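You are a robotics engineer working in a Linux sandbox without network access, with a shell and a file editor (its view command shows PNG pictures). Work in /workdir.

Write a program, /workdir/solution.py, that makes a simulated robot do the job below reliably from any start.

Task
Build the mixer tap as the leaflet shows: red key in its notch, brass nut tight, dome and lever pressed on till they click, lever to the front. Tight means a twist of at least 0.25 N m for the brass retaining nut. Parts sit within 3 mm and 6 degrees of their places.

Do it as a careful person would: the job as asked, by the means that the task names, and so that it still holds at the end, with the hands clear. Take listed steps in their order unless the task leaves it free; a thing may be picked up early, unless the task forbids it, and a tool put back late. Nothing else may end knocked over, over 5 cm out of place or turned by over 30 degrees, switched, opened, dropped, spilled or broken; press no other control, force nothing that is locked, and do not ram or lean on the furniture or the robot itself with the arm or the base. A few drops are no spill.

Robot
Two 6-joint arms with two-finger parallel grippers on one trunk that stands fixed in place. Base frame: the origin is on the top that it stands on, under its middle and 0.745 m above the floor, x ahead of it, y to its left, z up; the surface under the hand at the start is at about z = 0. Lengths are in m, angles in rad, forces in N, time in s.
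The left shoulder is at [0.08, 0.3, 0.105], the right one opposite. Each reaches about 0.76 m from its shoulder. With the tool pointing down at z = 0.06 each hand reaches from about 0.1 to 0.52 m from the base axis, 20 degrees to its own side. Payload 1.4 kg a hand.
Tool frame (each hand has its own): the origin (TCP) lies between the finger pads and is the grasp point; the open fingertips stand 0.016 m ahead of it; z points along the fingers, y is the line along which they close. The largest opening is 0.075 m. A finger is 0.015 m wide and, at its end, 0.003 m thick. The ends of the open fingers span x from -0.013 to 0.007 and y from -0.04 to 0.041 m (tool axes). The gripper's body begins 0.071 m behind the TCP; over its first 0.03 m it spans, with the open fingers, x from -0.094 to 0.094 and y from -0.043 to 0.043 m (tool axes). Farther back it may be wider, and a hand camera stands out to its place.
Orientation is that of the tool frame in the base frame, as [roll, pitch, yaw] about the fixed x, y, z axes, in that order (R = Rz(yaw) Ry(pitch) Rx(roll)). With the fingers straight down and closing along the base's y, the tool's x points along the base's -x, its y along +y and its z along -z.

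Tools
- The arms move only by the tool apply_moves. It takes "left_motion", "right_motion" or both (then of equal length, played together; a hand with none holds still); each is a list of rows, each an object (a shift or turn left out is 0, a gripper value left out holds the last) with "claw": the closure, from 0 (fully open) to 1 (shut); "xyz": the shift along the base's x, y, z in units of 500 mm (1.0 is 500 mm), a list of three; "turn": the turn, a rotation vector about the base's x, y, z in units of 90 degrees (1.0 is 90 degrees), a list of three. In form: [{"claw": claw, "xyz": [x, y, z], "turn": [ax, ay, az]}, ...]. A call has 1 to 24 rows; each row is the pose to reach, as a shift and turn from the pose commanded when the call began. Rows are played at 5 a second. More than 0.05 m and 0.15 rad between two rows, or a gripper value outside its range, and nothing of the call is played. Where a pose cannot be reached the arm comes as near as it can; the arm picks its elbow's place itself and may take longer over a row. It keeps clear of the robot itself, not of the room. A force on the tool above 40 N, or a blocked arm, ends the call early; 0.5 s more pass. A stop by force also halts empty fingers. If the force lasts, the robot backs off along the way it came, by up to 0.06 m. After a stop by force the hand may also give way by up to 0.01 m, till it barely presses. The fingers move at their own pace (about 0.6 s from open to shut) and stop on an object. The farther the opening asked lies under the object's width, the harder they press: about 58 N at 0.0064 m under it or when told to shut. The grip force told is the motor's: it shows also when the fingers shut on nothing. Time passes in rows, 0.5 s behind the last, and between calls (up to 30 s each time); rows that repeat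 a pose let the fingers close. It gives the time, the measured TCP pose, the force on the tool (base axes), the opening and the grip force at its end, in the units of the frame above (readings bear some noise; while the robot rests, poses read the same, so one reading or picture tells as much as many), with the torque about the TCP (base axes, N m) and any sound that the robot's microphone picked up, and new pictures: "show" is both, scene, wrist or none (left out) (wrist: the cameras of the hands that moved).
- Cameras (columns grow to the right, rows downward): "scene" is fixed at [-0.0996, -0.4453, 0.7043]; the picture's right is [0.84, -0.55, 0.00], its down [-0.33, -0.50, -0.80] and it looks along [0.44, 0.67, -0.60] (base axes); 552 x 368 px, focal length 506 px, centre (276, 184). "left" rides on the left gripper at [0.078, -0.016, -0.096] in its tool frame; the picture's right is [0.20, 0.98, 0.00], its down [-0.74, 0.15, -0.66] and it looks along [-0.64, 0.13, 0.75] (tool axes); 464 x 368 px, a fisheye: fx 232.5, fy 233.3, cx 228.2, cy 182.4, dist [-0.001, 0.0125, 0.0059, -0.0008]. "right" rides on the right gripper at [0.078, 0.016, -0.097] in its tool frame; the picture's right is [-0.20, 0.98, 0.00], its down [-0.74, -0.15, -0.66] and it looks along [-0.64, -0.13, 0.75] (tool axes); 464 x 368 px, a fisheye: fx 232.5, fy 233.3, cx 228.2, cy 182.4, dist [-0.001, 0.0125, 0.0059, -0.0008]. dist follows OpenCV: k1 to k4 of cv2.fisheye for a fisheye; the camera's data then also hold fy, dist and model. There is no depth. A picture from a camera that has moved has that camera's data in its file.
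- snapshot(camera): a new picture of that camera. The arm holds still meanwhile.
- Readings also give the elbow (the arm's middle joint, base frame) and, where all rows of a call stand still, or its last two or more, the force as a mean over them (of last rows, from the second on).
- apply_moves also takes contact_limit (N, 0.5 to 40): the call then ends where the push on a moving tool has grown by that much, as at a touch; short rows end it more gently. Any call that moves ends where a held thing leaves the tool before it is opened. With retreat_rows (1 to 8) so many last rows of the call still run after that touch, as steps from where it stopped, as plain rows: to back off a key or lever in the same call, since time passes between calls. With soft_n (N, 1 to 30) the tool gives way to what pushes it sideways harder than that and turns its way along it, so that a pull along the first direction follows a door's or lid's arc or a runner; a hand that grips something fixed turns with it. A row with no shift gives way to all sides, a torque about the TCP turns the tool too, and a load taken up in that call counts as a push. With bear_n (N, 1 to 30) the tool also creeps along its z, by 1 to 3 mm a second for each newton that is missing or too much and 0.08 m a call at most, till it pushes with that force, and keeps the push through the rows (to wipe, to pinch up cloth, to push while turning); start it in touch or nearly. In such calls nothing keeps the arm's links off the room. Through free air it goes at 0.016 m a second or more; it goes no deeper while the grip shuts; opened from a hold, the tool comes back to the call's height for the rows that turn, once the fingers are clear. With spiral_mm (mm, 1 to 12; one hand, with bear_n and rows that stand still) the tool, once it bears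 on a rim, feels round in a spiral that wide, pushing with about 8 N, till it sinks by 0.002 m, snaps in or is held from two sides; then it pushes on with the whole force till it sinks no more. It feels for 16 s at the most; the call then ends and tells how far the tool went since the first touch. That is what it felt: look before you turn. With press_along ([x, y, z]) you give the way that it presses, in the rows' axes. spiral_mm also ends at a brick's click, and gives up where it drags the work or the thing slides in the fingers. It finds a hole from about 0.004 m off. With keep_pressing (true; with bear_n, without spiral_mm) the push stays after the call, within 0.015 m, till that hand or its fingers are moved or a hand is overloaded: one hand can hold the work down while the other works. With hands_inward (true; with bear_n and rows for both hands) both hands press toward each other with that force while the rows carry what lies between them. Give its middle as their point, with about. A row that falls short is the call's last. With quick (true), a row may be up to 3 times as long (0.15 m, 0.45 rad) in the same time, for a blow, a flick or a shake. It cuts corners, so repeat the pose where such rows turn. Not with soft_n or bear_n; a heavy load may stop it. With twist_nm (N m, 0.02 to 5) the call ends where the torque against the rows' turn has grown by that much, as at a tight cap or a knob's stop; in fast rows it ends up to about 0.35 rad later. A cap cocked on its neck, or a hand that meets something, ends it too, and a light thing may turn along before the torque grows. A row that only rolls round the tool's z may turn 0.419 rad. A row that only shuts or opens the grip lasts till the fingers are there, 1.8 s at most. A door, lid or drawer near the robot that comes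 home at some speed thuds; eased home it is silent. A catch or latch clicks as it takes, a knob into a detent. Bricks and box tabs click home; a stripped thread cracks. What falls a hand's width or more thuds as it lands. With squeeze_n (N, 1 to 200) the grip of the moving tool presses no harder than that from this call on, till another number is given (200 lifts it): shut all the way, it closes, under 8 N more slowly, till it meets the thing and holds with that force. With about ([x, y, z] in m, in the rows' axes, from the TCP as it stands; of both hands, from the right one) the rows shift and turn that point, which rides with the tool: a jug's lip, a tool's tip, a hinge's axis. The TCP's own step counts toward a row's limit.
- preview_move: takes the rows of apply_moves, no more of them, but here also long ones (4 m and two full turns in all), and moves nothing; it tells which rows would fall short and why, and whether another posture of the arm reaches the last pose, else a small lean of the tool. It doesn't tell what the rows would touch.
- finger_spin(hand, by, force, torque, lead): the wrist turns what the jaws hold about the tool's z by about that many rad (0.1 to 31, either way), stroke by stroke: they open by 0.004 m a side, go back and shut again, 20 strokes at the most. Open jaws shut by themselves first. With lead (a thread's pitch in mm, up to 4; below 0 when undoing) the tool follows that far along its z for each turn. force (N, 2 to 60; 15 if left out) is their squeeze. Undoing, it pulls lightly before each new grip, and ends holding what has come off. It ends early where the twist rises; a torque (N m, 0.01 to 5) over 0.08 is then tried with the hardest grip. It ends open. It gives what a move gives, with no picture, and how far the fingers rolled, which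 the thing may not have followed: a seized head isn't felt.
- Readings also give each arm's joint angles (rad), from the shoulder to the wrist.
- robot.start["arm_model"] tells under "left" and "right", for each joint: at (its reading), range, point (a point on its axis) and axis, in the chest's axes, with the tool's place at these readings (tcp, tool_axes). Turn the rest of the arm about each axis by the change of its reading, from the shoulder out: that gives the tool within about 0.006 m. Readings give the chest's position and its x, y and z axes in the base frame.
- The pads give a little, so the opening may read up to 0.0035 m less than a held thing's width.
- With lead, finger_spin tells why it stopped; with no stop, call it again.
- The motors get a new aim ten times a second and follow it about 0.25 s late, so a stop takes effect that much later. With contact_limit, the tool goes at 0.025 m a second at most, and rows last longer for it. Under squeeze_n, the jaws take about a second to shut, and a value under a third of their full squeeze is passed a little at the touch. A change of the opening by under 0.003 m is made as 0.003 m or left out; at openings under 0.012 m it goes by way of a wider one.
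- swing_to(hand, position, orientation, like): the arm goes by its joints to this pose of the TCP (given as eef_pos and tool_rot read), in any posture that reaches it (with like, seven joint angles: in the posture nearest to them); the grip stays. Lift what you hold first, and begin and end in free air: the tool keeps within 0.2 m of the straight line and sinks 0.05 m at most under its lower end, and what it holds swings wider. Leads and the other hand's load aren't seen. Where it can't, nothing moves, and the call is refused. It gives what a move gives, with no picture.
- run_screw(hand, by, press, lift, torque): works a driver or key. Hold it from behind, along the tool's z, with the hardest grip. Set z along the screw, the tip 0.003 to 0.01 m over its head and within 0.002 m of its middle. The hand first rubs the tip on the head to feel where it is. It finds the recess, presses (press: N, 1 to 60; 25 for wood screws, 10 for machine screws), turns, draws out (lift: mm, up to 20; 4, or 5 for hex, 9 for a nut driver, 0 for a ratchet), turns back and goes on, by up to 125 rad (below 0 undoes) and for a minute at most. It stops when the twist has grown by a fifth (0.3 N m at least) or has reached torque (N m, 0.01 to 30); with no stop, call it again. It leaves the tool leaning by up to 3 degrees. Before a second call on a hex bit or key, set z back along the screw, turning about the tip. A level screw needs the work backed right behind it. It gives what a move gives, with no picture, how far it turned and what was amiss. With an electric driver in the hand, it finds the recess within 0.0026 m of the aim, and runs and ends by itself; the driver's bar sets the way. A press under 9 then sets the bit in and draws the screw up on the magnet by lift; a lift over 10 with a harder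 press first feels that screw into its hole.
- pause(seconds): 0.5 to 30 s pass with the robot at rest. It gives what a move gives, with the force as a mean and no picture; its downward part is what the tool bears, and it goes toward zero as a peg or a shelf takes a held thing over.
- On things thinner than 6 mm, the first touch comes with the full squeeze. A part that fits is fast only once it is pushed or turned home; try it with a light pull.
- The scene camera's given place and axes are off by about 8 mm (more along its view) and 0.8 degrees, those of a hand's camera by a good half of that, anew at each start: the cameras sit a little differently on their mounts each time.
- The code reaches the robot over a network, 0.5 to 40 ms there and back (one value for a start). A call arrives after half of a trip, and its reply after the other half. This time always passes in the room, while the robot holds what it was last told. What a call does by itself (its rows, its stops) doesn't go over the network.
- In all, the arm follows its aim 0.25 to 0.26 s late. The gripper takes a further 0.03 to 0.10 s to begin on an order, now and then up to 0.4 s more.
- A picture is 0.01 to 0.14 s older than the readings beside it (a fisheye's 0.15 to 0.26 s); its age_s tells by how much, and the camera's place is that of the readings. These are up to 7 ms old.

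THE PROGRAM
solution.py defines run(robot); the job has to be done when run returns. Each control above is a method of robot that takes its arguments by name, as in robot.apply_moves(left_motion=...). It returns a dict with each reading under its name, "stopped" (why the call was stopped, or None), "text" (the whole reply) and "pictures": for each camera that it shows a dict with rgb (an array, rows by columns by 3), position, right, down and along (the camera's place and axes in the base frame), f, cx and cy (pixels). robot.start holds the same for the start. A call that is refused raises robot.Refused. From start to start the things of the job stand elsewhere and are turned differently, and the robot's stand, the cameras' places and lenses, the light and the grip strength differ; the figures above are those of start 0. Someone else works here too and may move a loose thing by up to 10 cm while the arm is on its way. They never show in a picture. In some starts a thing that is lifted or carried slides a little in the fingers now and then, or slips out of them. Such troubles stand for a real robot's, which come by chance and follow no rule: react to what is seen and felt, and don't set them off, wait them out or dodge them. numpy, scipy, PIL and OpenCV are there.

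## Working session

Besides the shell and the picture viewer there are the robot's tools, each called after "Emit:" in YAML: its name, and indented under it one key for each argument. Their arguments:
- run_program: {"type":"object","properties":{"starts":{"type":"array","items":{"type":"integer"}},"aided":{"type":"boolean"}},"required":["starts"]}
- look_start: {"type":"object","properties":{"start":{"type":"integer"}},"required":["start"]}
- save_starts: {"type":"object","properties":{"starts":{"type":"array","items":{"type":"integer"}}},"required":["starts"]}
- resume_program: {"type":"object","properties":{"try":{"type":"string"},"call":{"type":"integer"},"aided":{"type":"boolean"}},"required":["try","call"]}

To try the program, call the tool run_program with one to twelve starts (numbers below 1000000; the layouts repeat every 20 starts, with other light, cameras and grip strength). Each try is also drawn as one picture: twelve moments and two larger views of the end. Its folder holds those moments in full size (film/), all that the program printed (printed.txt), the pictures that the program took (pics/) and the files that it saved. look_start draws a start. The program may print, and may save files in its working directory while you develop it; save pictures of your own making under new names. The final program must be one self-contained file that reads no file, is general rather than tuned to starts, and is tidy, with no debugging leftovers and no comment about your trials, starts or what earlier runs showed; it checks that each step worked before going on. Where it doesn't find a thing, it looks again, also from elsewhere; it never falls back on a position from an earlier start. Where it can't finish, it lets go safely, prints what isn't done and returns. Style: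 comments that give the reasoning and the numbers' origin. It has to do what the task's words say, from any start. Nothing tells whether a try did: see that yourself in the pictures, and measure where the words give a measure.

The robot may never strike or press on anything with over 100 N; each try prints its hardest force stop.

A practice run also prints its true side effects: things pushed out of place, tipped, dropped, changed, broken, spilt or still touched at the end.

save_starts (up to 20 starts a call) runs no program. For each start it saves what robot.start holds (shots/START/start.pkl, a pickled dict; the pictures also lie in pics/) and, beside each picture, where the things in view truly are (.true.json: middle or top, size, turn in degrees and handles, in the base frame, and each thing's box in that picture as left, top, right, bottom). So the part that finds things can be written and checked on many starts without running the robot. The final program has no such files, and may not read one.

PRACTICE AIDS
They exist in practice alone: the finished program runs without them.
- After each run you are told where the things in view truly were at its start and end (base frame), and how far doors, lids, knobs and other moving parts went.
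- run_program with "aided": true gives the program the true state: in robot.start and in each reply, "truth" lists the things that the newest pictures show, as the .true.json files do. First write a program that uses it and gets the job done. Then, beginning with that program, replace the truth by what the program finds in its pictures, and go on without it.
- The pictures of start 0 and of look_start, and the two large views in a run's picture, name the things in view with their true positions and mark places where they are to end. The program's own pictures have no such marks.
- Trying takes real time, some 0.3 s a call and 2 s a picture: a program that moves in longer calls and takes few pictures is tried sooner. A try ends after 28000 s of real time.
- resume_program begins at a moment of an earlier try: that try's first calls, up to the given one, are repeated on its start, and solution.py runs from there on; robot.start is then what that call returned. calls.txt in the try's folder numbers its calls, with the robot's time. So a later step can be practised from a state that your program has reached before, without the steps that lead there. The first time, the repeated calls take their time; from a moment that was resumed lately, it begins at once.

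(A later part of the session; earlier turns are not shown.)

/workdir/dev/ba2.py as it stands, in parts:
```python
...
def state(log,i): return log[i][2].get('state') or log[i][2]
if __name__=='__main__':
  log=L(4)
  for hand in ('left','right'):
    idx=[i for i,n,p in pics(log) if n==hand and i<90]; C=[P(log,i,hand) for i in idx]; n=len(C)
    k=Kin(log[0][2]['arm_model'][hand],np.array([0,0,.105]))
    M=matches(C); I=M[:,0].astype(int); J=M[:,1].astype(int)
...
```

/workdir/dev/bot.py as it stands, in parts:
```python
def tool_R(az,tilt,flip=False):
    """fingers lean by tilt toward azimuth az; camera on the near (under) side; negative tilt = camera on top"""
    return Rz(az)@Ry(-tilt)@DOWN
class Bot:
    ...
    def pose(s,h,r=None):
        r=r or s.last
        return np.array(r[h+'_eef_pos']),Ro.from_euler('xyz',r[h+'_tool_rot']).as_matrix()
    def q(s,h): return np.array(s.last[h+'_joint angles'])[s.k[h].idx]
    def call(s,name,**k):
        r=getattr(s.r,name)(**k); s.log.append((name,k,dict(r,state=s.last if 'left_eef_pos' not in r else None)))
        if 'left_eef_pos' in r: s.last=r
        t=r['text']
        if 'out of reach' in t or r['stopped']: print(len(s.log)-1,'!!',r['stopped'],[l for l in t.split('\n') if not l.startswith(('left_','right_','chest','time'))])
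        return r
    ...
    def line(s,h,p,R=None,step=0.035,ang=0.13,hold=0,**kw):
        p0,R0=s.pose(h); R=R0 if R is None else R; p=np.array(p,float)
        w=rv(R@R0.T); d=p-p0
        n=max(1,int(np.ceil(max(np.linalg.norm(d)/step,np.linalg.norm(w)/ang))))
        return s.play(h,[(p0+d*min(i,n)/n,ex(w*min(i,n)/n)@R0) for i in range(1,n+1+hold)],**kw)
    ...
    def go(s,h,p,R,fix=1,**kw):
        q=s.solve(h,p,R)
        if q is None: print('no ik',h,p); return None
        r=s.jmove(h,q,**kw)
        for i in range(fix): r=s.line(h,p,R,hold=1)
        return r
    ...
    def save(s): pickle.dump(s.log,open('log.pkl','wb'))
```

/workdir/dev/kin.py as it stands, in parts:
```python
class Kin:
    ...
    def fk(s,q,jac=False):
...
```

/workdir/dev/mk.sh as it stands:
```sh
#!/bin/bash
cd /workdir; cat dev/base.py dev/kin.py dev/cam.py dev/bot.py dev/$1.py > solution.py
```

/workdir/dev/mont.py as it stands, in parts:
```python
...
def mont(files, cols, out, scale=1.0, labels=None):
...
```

View /workdir/viz/a.png

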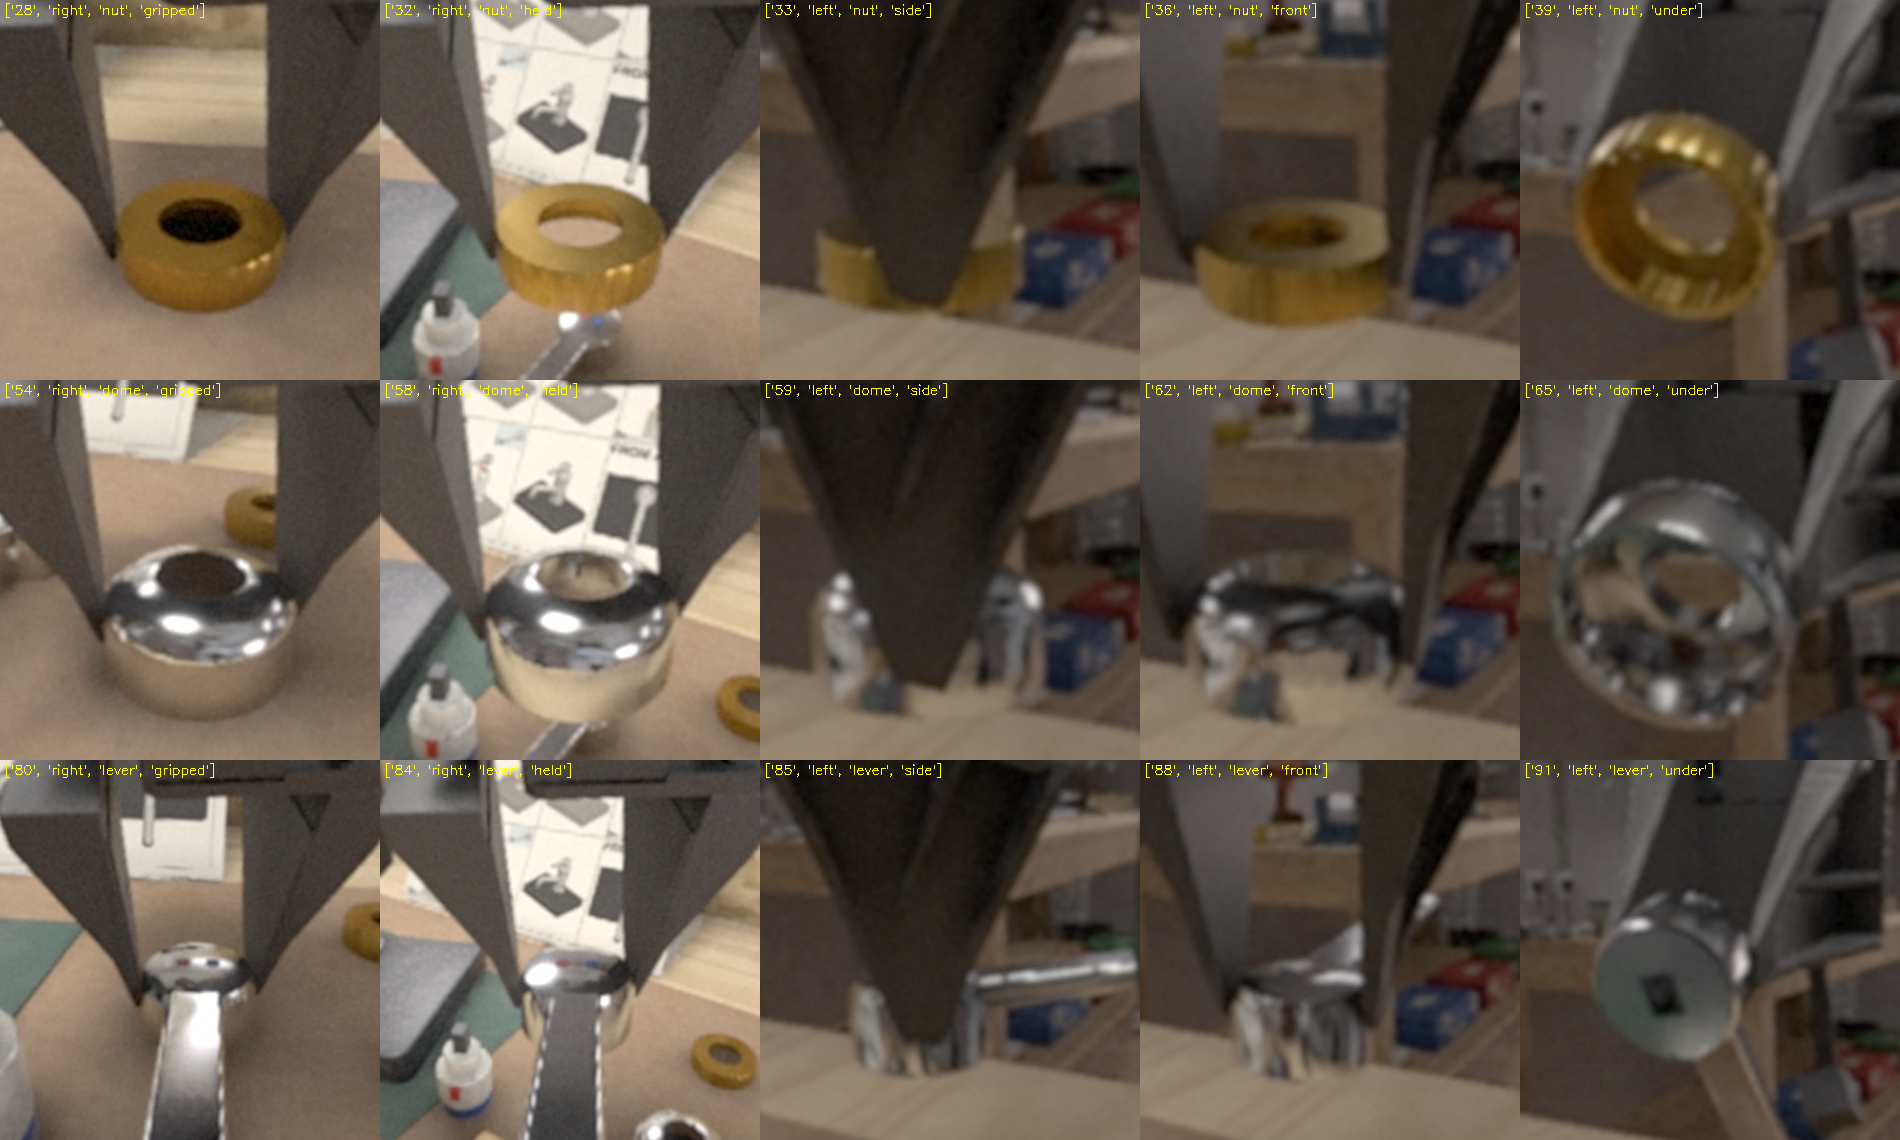

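View /workdir/viz/b.png

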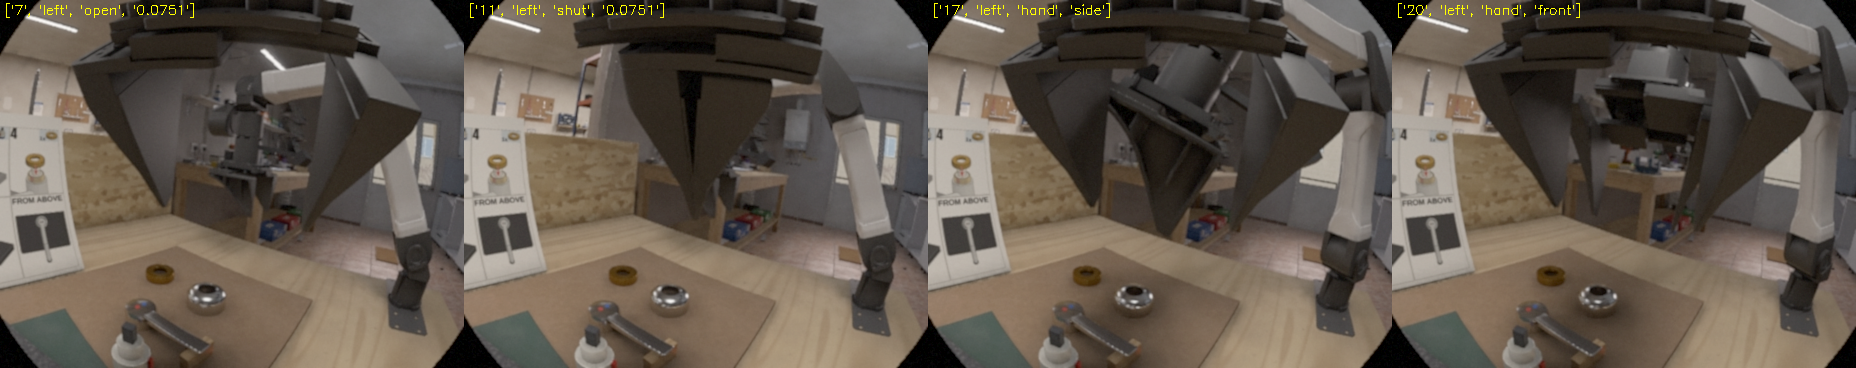

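```bash
cd /workdir
cat > dev/e4.py <<'E'
def run(robot):
    b=Bot(robot); D=np.radians; h='right'; out=[]
    try:
        b.go(h,[0.36,-0.2,0.16],tool_R(D(20),D(22)))
        b.go(h,[0.35,-0.14,0.17],tool_R(D(20),D(22)),fix=0)
        p0=b.pose(h)[0]; q0=b.q(h); c=np.zeros(3)
        def step(rows,tag):
            nonlocal c
            b.call('apply_moves',**{h+'_motion':[{'xyz':list(np.array(d)/0.5)} for d in rows]}); c=c+rows[-1]
            print(tag,(c*1000).round(1),((b.pose(h)[0]-p0)*1000).round(1),((b.q(h)-q0)*1000).round(0),b.last[h+'_contact_force'],b.last['time_s'])
        for ax in range(3):
            e=np.eye(3)[ax]*0.001
            for s in [1]*6+[-1]*12+[1]*6: step([e*s],'ax%d'%ax)
        b.call('pause',seconds=3); print('pause',((b.pose(h)[0]-p0)*1000).round(1))
        rng=np.random.default_rng(0)
        for t in range(8):
            d=rng.normal(size=3)*0.01; step([d,0*d],'away')
            u=np.array([1,-1,1.]) if t%2 else np.array([1,1,-1.])
            step([u*0.005*(-1)**i*(1-i/8) for i in range(9)],'dither')
    finally:
        b.save()
E
dev/mk.sh e4
```

```text
(no output)
```

Emit:
run_program:
  starts: [0]

```text
start 0: the program ran to its end; ended at 86 s after 92 calls; force stops 0; side effects: none; picture: runs/006_start0/film.png
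truly, at the start (base frame, m): granite offcut with the tap body middle [0.337, 0.249, 0.078], turned -67.0 degrees; swivel spout middle [0.364, 0.46, 0.055], turned -90.0 degrees; tap cartridge middle [0.322, 0.057, 0.044], turned -64.0 degrees; brass retaining nut middle [0.455, -0.09, 0.016], turned -90.0 degrees; chrome dome middle [0.355, -0.09, 0.023], turned -90.0 degrees; tap lever middle [0.344, 0.0, 0.025], turned -90.0 degrees; tap kit board middle [0.385, 0.21, 0.032], turned -90.0 degrees; mixer tap leaflet middle [0.652, 0.214, 0.133], turned -90.0 degrees
truly, at the end (base frame, m): granite offcut with the tap body middle [0.337, 0.249, 0.078], turned -67.0 degrees; swivel spout middle [0.364, 0.46, 0.055], turned -90.0 degrees; tap cartridge middle [0.322, 0.057, 0.044], turned -64.0 degrees; brass retaining nut middle [0.455, -0.09, 0.016], turned -90.0 degrees; chrome dome middle [0.355, -0.09, 0.023], turned -90.0 degrees; tap lever middle [0.344, 0.0, 0.025], turned -90.0 degrees; tap kit board middle [0.385, 0.21, 0.032], turned -90.0 degrees; mixer tap leaflet middle [0.652, 0.214, 0.133], turned -90.0 degrees
1.7  1.5] [-4. -2. -5.  9.  4. -2.] [1.5, -0.1, 1.2] 46.9
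ax2 [0. 0. 0.] [ 0.4 -1.4  1.5] [-4.  0. -5.  7.  4. -2.] [0.4, -0.2, 1.0] 47.6
ax2 [ 0.  0. -1.] [-0.4 -1.6 -1.8] [-2. -2.  7. -1.  4. -2.] [0.9, 0.6, 0.6] 48.4
ax2 [ 0.  0. -2.] [ 0.  -1.6 -2.4] [-4. -2. 11. -3.  4. -2.] [1.1, 0.9, 1.0] 49.1
ax2 [ 0.  0. -3.] [ 0.5 -1.2 -2.3] [-4.  0. 11. -7.  4. -2.] [0.2, -0.2, 0.1] 49.9
ax2 [ 0.  0. -4.] [ 0.6 -1.5 -3.3] [ -4.  -2.  14. -10.   4.  -2.] [0.2, 0.1, 0.8] 50.6
ax2 [ 0.  0. -5.] [ 0.4 -1.4 -4.8] [ -4.  -2.  20. -14.   4.  -2.] [1.6, 0.4, 1.0] 51.3
ax2 [ 0.  0. -6.] [ 0.2 -1.9 -6.9] [ -4.  -2.  28. -21.   4.  -2.] [0.5, -0.4, 1.3] 52.1
ax2 [ 0.  0. -5.] [ 0.1 -1.7 -6.9] [ -4.   0.  27. -19.   4.  -2.] [-1.1, -1.0, -0.6] 52.8
ax2 [ 0.  0. -4.] [ 0.4 -1.5 -6.1] [ -4.  -2.  25. -17.   4.  -2.] [1.2, -0.3, 0.1] 53.5
ax2 [ 0.  0. -3.] [ 0.  -1.3 -5.7] [ -2.   0.  21. -14.   4.   0.] [-3.0, -2.5, -3.6] 54.3
ax2 [ 0.  0. -2.] [-0.3 -0.7 -3.8] [-2. -2. 16. -8.  4.  0.] [-0.2, -1.5, -0.8] 55.0
ax2 [ 0.  0. -1.] [-0.3 -1.2 -3. ] [-2. -2. 13. -7.  4.  0.] [-0.8, -2.0, -0.8] 55.8
ax2 [0. 0. 0.] [ 0.4 -0.9 -1.1] [-2.  0.  6. -3.  4.  0.] [-0.9, -0.8, -0.7] 56.5
pause [ 0.4 -0.9 -1. ]
away [0. 0. 0.] [ 0.4 -1.4 -0.8] [-4.  0.  2.  0.  4.  0.] [0.2, 0.9, 1.4] 61.0
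dither [0. 0. 0.] [-1.2 -1.  -1.3] [ 0. -2.  7.  2.  4.  3.] [0.1, -1.1, -0.6] 63.3
away [0. 0. 0.] [-0.2 -1.4 -0.1] [-2. -2.  2.  2.  4.  0.] [1.7, 0.4, 1.3] 64.2
dither [0. 0. 0.] [-0.5 -0.1 -0.6] [ 1. -2.  4.  0.  4.  1.] [-1.1, -0.4, -0.4] 66.6
away [0. 0. 0.] [ 1.1  0.3 -1.7] [ 0.  5.  2. -3.  4.  1.] [5.0, 2.4, 2.6] 67.5
dither [0. 0. 0.] [-1.2 -0.5 -1.7] [ 1. -2.  9. -1.  4.  3.] [-0.7, -0.7, -1.2] 69.8
away [0. 0. 0.] [-1.7 -0.1  0.3] [ 1. -5.  4.  4.  4.  3.] [-4.6, -3.5, -4.4] 70.8
dither [0. 0. 0.] [-0.6 -0.1 -2.1] [ 1.  2.  6. -1.  5.  1.] [-3.2, -1.0, -2.2] 73.1
away [0. 0. 0.] [ 0.2  0.9 -1.9] [ 3.  0.  7. -8.  7.  5.] [-4.4, -2.0, -3.1] 74.0
dither [0. 0. 0.] [-1.  -0.6 -2.2] [1. 2. 6. 2. 7. 1.] [0.6, -0.2, 1.7] 76.4
away [0. 0. 0.] [-1.7 -1.7  0. ] [ 0. -9.  9.  0.  7.  1.] [-2.6, -2.0, -3.6] 77.3
dither [0. 0. 0.] [-0.6 -0.2 -1.3] [1. 0. 4. 0. 5. 3.] [0.6, 0.1, 0.6] 79.7
away [0. 0. 0.] [ 0.5 -1.1 -2.4] [-2.  3.  6. -1.  4.  0.] [2.6, 2.6, 1.5] 80.6
dither [0. 0. 0.] [ 0.  -0.6 -1.8] [0. 3. 4. 0. 5. 1.] [-0.7, 0.4, -0.8] 82.9
away [0. 0. 0.] [ 2.5 -1.6 -1.8] [-9.  9. -3.  0.  0. -6.] [4.6, 1.1, 2.7] 83.9
dither [0. 0. 0.] [-1.4 -0.7 -2.1] [ 0. -4. 11. -1.  4.  3.] [-0.3, -0.2, -2.9] 86.2
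```

```bash
cd /workdir; cat runs/006_start0/printed.txt | tr -s ' ' | head -90
```

```text
ax0 [1. 0. 0.] [0. 0.1 0.1] [ 0. 0. 0. 0. -2. 0.] [-1.4, -0.9, -2.8] 4.2
ax0 [2. 0. 0.] [ 1. 0.2 -0.8] [-2. 5. -3. 0. -2. 0.] [-0.9, 0.2, 0.1] 4.9
ax0 [3. 0. 0.] [ 1.5 0.7 -0.9] [-2. 9. -5. 0. -2. 0.] [-1.5, -1.0, -1.0] 5.6
ax0 [4. 0. 0.] [ 2.2 0.7 -1.3] [-4. 10. -7. 0. -2. 0.] [-2.2, -0.7, -1.2] 6.4
ax0 [5. 0. 0.] [ 4. 0.9 -0.4] [ -6. 16. -15. 2. -2. -2.] [-2.1, -0.3, -0.8] 7.1
ax0 [6. 0. 0.] [ 4.2 0.9 -0.5] [ -6. 16. -15. 2. -2. -2.] [-2.5, -1.4, -1.6] 7.8
ax0 [5. 0. 0.] [ 4.2 0.9 -0.8] [ -6. 16. -13. 0. -2. -2.] [-3.7, -1.6, -2.6] 8.6
ax0 [4. 0. 0.] [ 4. 0.9 -0.7] [ -6. 16. -13. 0. -2. -2.] [0.9, 1.6, 0.7] 9.3
ax0 [3. 0. 0.] [ 3.8 1.2 -0.7] [ -4. 16. -13. 0. -2. -2.] [2.0, 1.6, 0.5] 10.1
ax0 [2. 0. 0.] [ 2.3 0.6 -1.8] [-4. 12. -5. 0. -2. -2.] [2.0, 0.5, 0.7] 10.8
ax0 [1. 0. 0.] [ 0.9 0.3 -1.5] [-2. 7. -1. 0. -2. -2.] [1.2, -0.1, 1.3] 11.5
ax0 [0. 0. 0.] [-0.2 -0.2 -2.2] [-2. 3. 4. -1. -2. -2.] [1.4, 0.2, 0.2] 12.3
ax0 [-1. 0. 0.] [-0.5 -0.1 -2. ] [ 0. 2. 6. -1. 0. 0.] [1.6, 0.0, 0.5] 13.0
ax0 [-2. 0. 0.] [-1.3 -0.3 -1.4] [ 0. -4. 9. -1. 0. 0.] [1.6, 0.3, 1.2] 13.7
ax0 [-3. 0. 0.] [-1.8 0. -1.9] [ 1. -4. 11. -1. 0. 1.] [2.3, 0.6, 1.5] 14.5
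ax0 [-4. 0. 0.] [-2.3 0.2 -1.9] [ 3. -4. 11. -1. 0. 1.] [1.0, 0.3, 0.8] 15.2
ax0 [-5. 0. 0.] [-2.8 -0.2 -1.2] [ 3. -9. 13. -1. 0. 1.] [1.3, 0.9, 0.9] 15.9
ax0 [-6. 0. 0.] [-4.5 0.1 -1.6] [ 5. -12. 20. -1. 2. 5.] [1.3, 0.4, 1.1] 16.7
ax0 [-5. 0. 0.] [-4.5 0. -1.6] [ 5. -12. 20. -1. 2. 5.] [1.5, 0.7, 1.6] 17.4
ax0 [-4. 0. 0.] [-4.2 -0.3 -1.6] [ 5. -12. 20. -1. 2. 5.] [0.2, -0.6, -1.3] 18.2
ax0 [-3. 0. 0.] [-4.3 0. -0.9] [ 7. -12. 16. 2. 2. 5.] [-0.7, -0.2, 1.3] 18.9
ax0 [-2. 0. 0.] [-3.5 -1. -0.8] [ 1. -12. 14. 2. 2. 3.] [-0.5, -0.7, -1.1] 19.6
ax0 [-1. 0. 0.] [-3.1 -0.8 -1. ] [ 1. -9. 13. 2. 2. 3.] [-1.4, -1.0, -1.0] 20.4
ax0 [0. 0. 0.] [-1.6 -0.9 -0.1] [ 0. -5. 6. 2. 2. 1.] [-1.1, -0.2, -0.7] 21.1
ax1 [0. 1. 0.] [-1.4 -0.4 -0.3] [ 0. -4. 4. 2. 2. 3.] [-0.8, -0.5, -1.3] 21.9
ax1 [0. 2. 0.] [-1. 1.1 -0.4] [5. 0. 0. 2. 2. 3.] [-4.3, -3.6, -3.4] 22.6
ax1 [0. 3. 0.] [-0.8 0.7 -0.3] [3. 0. 0. 2. 2. 3.] [-1.6, -0.8, -1.1] 23.3
ax1 [0. 4. 0.] [ 0. 2.7 -0.5] [ 7. 7. -5. 2. 4. 7.] [0.8, -1.3, -0.9] 24.1
ax1 [0. 5. 0.] [-0.5 4. -0.5] [10. 7. -7. 2. 5. 10.] [-3.1, -3.9, -3.8] 24.8
ax1 [0. 6. 0.] [-0.5 4. -0.5] [10. 7. -7. 2. 4. 10.] [-1.0, -1.5, -1.4] 25.5
ax1 [0. 5. 0.] [-0.4 4. -0.5] [10. 7. -5. 2. 4. 10.] [0.4, 0.1, 0.0] 26.3
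ax1 [0. 4. 0.] [-0.2 3.1 -0.6] [ 8. 7. -5. 2. 4. 8.] [0.5, 0.2, 0.6] 27.0
ax1 [0. 3. 0.] [ 0. 2.7 -0.6] [ 7. 7. -5. 2. 4. 8.] [1.0, -0.2, 0.6] 27.7
ax1 [0. 2. 0.] [ 0.2 2.2 -0.6] [ 5. 7. -5. 2. 4. 7.] [0.7, 0.7, 0.4] 28.5
ax1 [0. 1. 0.] [ 0.2 2.2 -0.6] [ 5. 7. -5. 2. 4. 7.] [0.9, 1.5, 1.1] 29.2
ax1 [0. 0. 0.] [ 0.2 0.6 -2.7] [ 1. 7. 4. -1. 4. 5.] [1.9, 1.0, 0.8] 29.9
ax1 [ 0. -1. 0.] [ 0.3 -0.2 -1.9] [0. 3. 4. 0. 4. 3.] [1.5, 0.9, 0.0] 30.7
ax1 [ 0. -2. 0.] [ 0.5 -1.1 -1.8] [-4. 3. 4. -1. 4. 0.] [0.7, 0.9, 0.3] 31.4
ax1 [ 0. -3. 0.] [ 1.2 -2. -1.9] [-7. 3. 4. 0. 4. -2.] [0.6, 0.9, 0.9] 32.2
ax1 [ 0. -4. 0.] [ 1.2 -3.9 -1.9] [-11. 0. 7. -1. 2. -7.] [1.0, 1.6, 0.0] 32.9
ax1 [ 0. -5. 0.] [ 0.9 -5. -1.9] [-13. -4. 9. -1. 4. -7.] [1.5, 1.6, 1.1] 33.6
ax1 [ 0. -6. 0.] [ 1.3 -5.6 -1.2] [-16. -5. 11. -1. 2. -11.] [0.2, 1.0, 0.4] 34.4
ax1 [ 0. -5. 0.] [ 1. -5.5 -1.6] [-14. -5. 11. -1. 4. -9.] [-0.2, 0.7, -0.1] 35.1
ax1 [ 0. -4. 0.] [ 1. -5.6 -1.6] [-14. -5. 11. -1. 2. -9.] [-2.5, -0.3, -2.6] 35.9
ax1 [ 0. -3. 0.] [ 1. -5.4 -1.5] [-14. -5. 11. -1. 4. -9.] [-0.9, 0.7, -1.0] 36.6
ax1 [ 0. -2. 0.] [ 0. -4.4 -1.3] [-11. -5. 11. -1. 4. -7.] [-0.6, -0.9, -0.8] 37.3
ax1 [ 0. -1. 0.] [ 0. -4.5 -1.3] [-11. -5. 11. -1. 4. -9.] [-0.3, -0.8, -1.1] 38.1
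ax1 [0. 0. 0.] [-0.2 -2.4 -0.9] [-6. -5. 7. -1. 4. -4.] [0.7, -0.9, 0.3] 38.8
ax2 [0. 0. 1.] [-0.1 -2.3 0.3] [-6. -4. 2. 2. 4. -4.] [-1.3, -1.3, -2.3] 39.5
ax2 [0. 0. 2.] [-0.2 -1.8 1.4] [-4. -4. -1. 6. 4. -2.] [-1.2, -0.6, -1.4] 40.3
ax2 [0. 0. 3.] [-0.2 -2.4 1.9] [-6. -4. -5. 9. 4. -4.] [-1.1, -0.8, -0.9] 41.0
ax2 [0. 0. 4.] [-0.4 -1.7 3.3] [ -4. -2. -10. 14. 4. -2.] [-2.3, -1.1, -2.9] 41.8
ax2 [0. 0. 5.] [-0.9 -1.8 3.7] [ -2. -2. -12. 18. 4. -2.] [1.2, 0.6, 1.4] 42.5
ax2 [0. 0. 6.] [-0.4 -1.8 4.7] [ -4. 0. -17. 19. 4. -2.] [0.0, -1.5, -1.2] 43.2
ax2 [0. 0. 5.] [-0.3 -1.8 4.6] [ -4. 0. -17. 19. 4. -2.] [-0.7, -0.4, -0.6] 44.0
ax2 [0. 0. 4.] [ 0.1 -1.5 4.7] [ -4. 0. -17. 18. 4. -2.] [0.1, -0.9, 0.8] 44.7
ax2 [0. 0. 3.] [-0.1 -2.6 3.5] [ -7. -2. -12. 16. 2. -2.] [3.0, 2.2, 3.8] 45.4
ax2 [0. 0. 2.] [ 0. -1.7 1.5] [-4. -2. -5. 9. 4. -2.] [1.0, 1.1, 1.4] 46.2
ax2 [0. 0. 1.] [-0.1 -1.7 1.5] [-4. -2. -5. 9. 4. -2.] [1.5, -0.1, 1.2] 46.9
ax2 [0. 0. 0.] [ 0.4 -1.4 1.5] [-4. 0. -5. 7. 4. -2.] [0.4, -0.2, 1.0] 47.6
ax2 [ 0. 0. -1.] [-0.4 -1.6 -1.8] [-2. -2. 7. -1. 4. -2.] [0.9, 0.6, 0.6] 48.4
ax2 [ 0. 0. -2.] [ 0. -1.6 -2.4] [-4. -2. 11. -3. 4. -2.] [1.1, 0.9, 1.0] 49.1
ax2 [ 0. 0. -3.] [ 0.5 -1.2 -2.3] [-4. 0. 11. -7. 4. -2.] [0.2, -0.2, 0.1] 49.9
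ax2 [ 0. 0. -4.] [ 0.6 -1.5 -3.3] [ -4. -2. 14. -10. 4. -2.] [0.2, 0.1, 0.8] 50.6
ax2 [ 0. 0. -5.] [ 0.4 -1.4 -4.8] [ -4. -2. 20. -14. 4. -2.] [1.6, 0.4, 1.0] 51.3
ax2 [ 0. 0. -6.] [ 0.2 -1.9 -6.9] [ -4. -2. 28. -21. 4. -2.] [0.5, -0.4, 1.3] 52.1
ax2 [ 0. 0. -5.] [ 0.1 -1.7 -6.9] [ -4. 0. 27. -19. 4. -2.] [-1.1, -1.0, -0.6] 52.8
ax2 [ 0. 0. -4.] [ 0.4 -1.5 -6.1] [ -4. -2. 25. -17. 4. -2.] [1.2, -0.3, 0.1] 53.5
ax2 [ 0. 0. -3.] [ 0. -1.3 -5.7] [ -2. 0. 21. -14. 4. 0.] [-3.0, -2.5, -3.6] 54.3
ax2 [ 0. 0. -2.] [-0.3 -0.7 -3.8] [-2. -2. 16. -8. 4. 0.] [-0.2, -1.5, -0.8] 55.0
ax2 [ 0. 0. -1.] [-0.3 -1.2 -3. ] [-2. -2. 13. -7. 4. 0.] [-0.8, -2.0, -0.8] 55.8
ax2 [0. 0. 0.] [ 0.4 -0.9 -1.1] [-2. 0. 6. -3. 4. 0.] [-0.9, -0.8, -0.7] 56.5
pause [ 0.4 -0.9 -1. ]
away [0. 0. 0.] [ 0.4 -1.4 -0.8] [-4. 0. 2. 0. 4. 0.] [0.2, 0.9, 1.4] 61.0
dither [0. 0. 0.] [-1.2 -1. -1.3] [ 0. -2. 7. 2. 4. 3.] [0.1, -1.1, -0.6] 63.3
away [0. 0. 0.] [-0.2 -1.4 -0.1] [-2. -2. 2. 2. 4. 0.] [1.7, 0.4, 1.3] 64.2
dither [0. 0. 0.] [-0.5 -0.1 -0.6] [ 1. -2. 4. 0. 4. 1.] [-1.1, -0.4, -0.4] 66.6
away [0. 0. 0.] [ 1.1 0.3 -1.7] [ 0. 5. 2. -3. 4. 1.] [5.0, 2.4, 2.6] 67.5
dither [0. 0. 0.] [-1.2 -0.5 -1.7] [ 1. -2. 9. -1. 4. 3.] [-0.7, -0.7, -1.2] 69.8
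away [0. 0. 0.] [-1.7 -0.1 0.3] [ 1. -5. 4. 4. 4. 3.] [-4.6, -3.5, -4.4] 70.8
dither [0. 0. 0.] [-0.6 -0.1 -2.1] [ 1. 2. 6. -1. 5. 1.] [-3.2, -1.0, -2.2] 73.1
away [0. 0. 0.] [ 0.2 0.9 -1.9] [ 3. 0. 7. -8. 7. 5.] [-4.4, -2.0, -3.1] 74.0
dither [0. 0. 0.] [-1. -0.6 -2.2] [1. 2. 6. 2. 7. 1.] [0.6, -0.2, 1.7] 76.4
away [0. 0. 0.] [-1.7 -1.7 0. ] [ 0. -9. 9. 0. 7. 1.] [-2.6, -2.0, -3.6] 77.3
dither [0. 0. 0.] [-0.6 -0.2 -1.3] [1. 0. 4. 0. 5. 3.] [0.6, 0.1, 0.6] 79.7
away [0. 0. 0.] [ 0.5 -1.1 -2.4] [-2. 3. 6. -1. 4. 0.] [2.6, 2.6, 1.5] 80.6
dither [0. 0. 0.] [ 0. -0.6 -1.8] [0. 3. 4. 0. 5. 1.] [-0.7, 0.4, -0.8] 82.9
away [0. 0. 0.] [ 2.5 -1.6 -1.8] [-9. 9. -3. 0. 0. -6.] [4.6, 1.1, 2.7] 83.9
dither [0. 0. 0.] [-1.4 -0.7 -2.1] [ 0. -4. 11. -1. 4. 3.] [-0.3, -0.2, -2.9] 86.2
```

```bash
cd /workdir
mkdir -p src; cat > /tmp/t.py <<'E'
exec(open('dev/ba2.py').read().split("if __name__=='__main__':\n  log")[0])
# link constants
for s in (0,4,11):
  d=pickle.load(open('shots/%d/start.pkl'%s,'rb'))
  for h in('left','right'):
    k=Kin(d['arm_model'][h],np.array([0,0,.105])); q=np.array([0,0,np.pi/2,np.pi/2,np.pi/2,0]); p,R,J=k.fk(q,True)
    print(s,h,p,J[0,1:4],J[2,1:4],J[1,4:])
log=L(5); l4=L(4)
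ims=[gam(P(log,i)['rgb'][...,::-1],.5) for i in (7,9)]
ims+=[gam(P(l4,i)['rgb'][...,::-1],.5) for i in (39,55)]
out=[]
for im in ims:
    b=cv2.resize(im[120:340,40:420],None,fx=2.5,fy=2.5,interpolation=cv2.INTER_CUBIC)
    for x in range(40,420,20): cv2.putText(b,str(x),(int((x-40+.5)*2.5)-8,10),0,0.3,(0,255,255)); cv2.line(b,(int((x-40+.5)*2.5),12),(int((x-40+.5)*2.5),20),(0,255,255))
    for y in range(120,340,20): cv2.putText(b,str(y),(0,int((y-120+.5)*2.5)+3),0,0.3,(0,255,255)); cv2.line(b,(20,int((y-120+.5)*2.5)),(28,int((y-120+.5)*2.5)),(0,255,255))
    out.append(b)
mont(out,2,'viz/a.png',1); print([state(log,i)['left_gripper_width'] for i in (7,9,11)])
E
python3 /tmp/t.py
```

```text
0 left [0.281  0.3    0.1888] [ 0.0838 -0.1803 -0.2403] [-0.201 -0.201  0.044] [ 0.1663 -0.0439]
0 right [ 0.2809 -0.3     0.1887] [ 0.0837 -0.1804 -0.2404] [-0.2009 -0.2009  0.044 ] [-0.1663  0.044 ]
4 left [0.281  0.3    0.1887] [ 0.0837 -0.1804 -0.2404] [-0.201  -0.201   0.0441] [ 0.1663 -0.044 ]
4 right [ 0.2809 -0.3     0.1888] [ 0.0838 -0.1802 -0.2403] [-0.2009 -0.201   0.0441] [-0.1663  0.044 ]
11 left [0.281  0.3    0.1887] [ 0.0837 -0.1803 -0.2403] [-0.201 -0.201  0.044] [ 0.1663 -0.044 ]
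11 right [ 0.281  -0.3     0.1888] [ 0.0838 -0.1803 -0.2402] [-0.201 -0.201  0.044] [-0.1663  0.044 ]
[0.0751, 0.038, 0.0]
```

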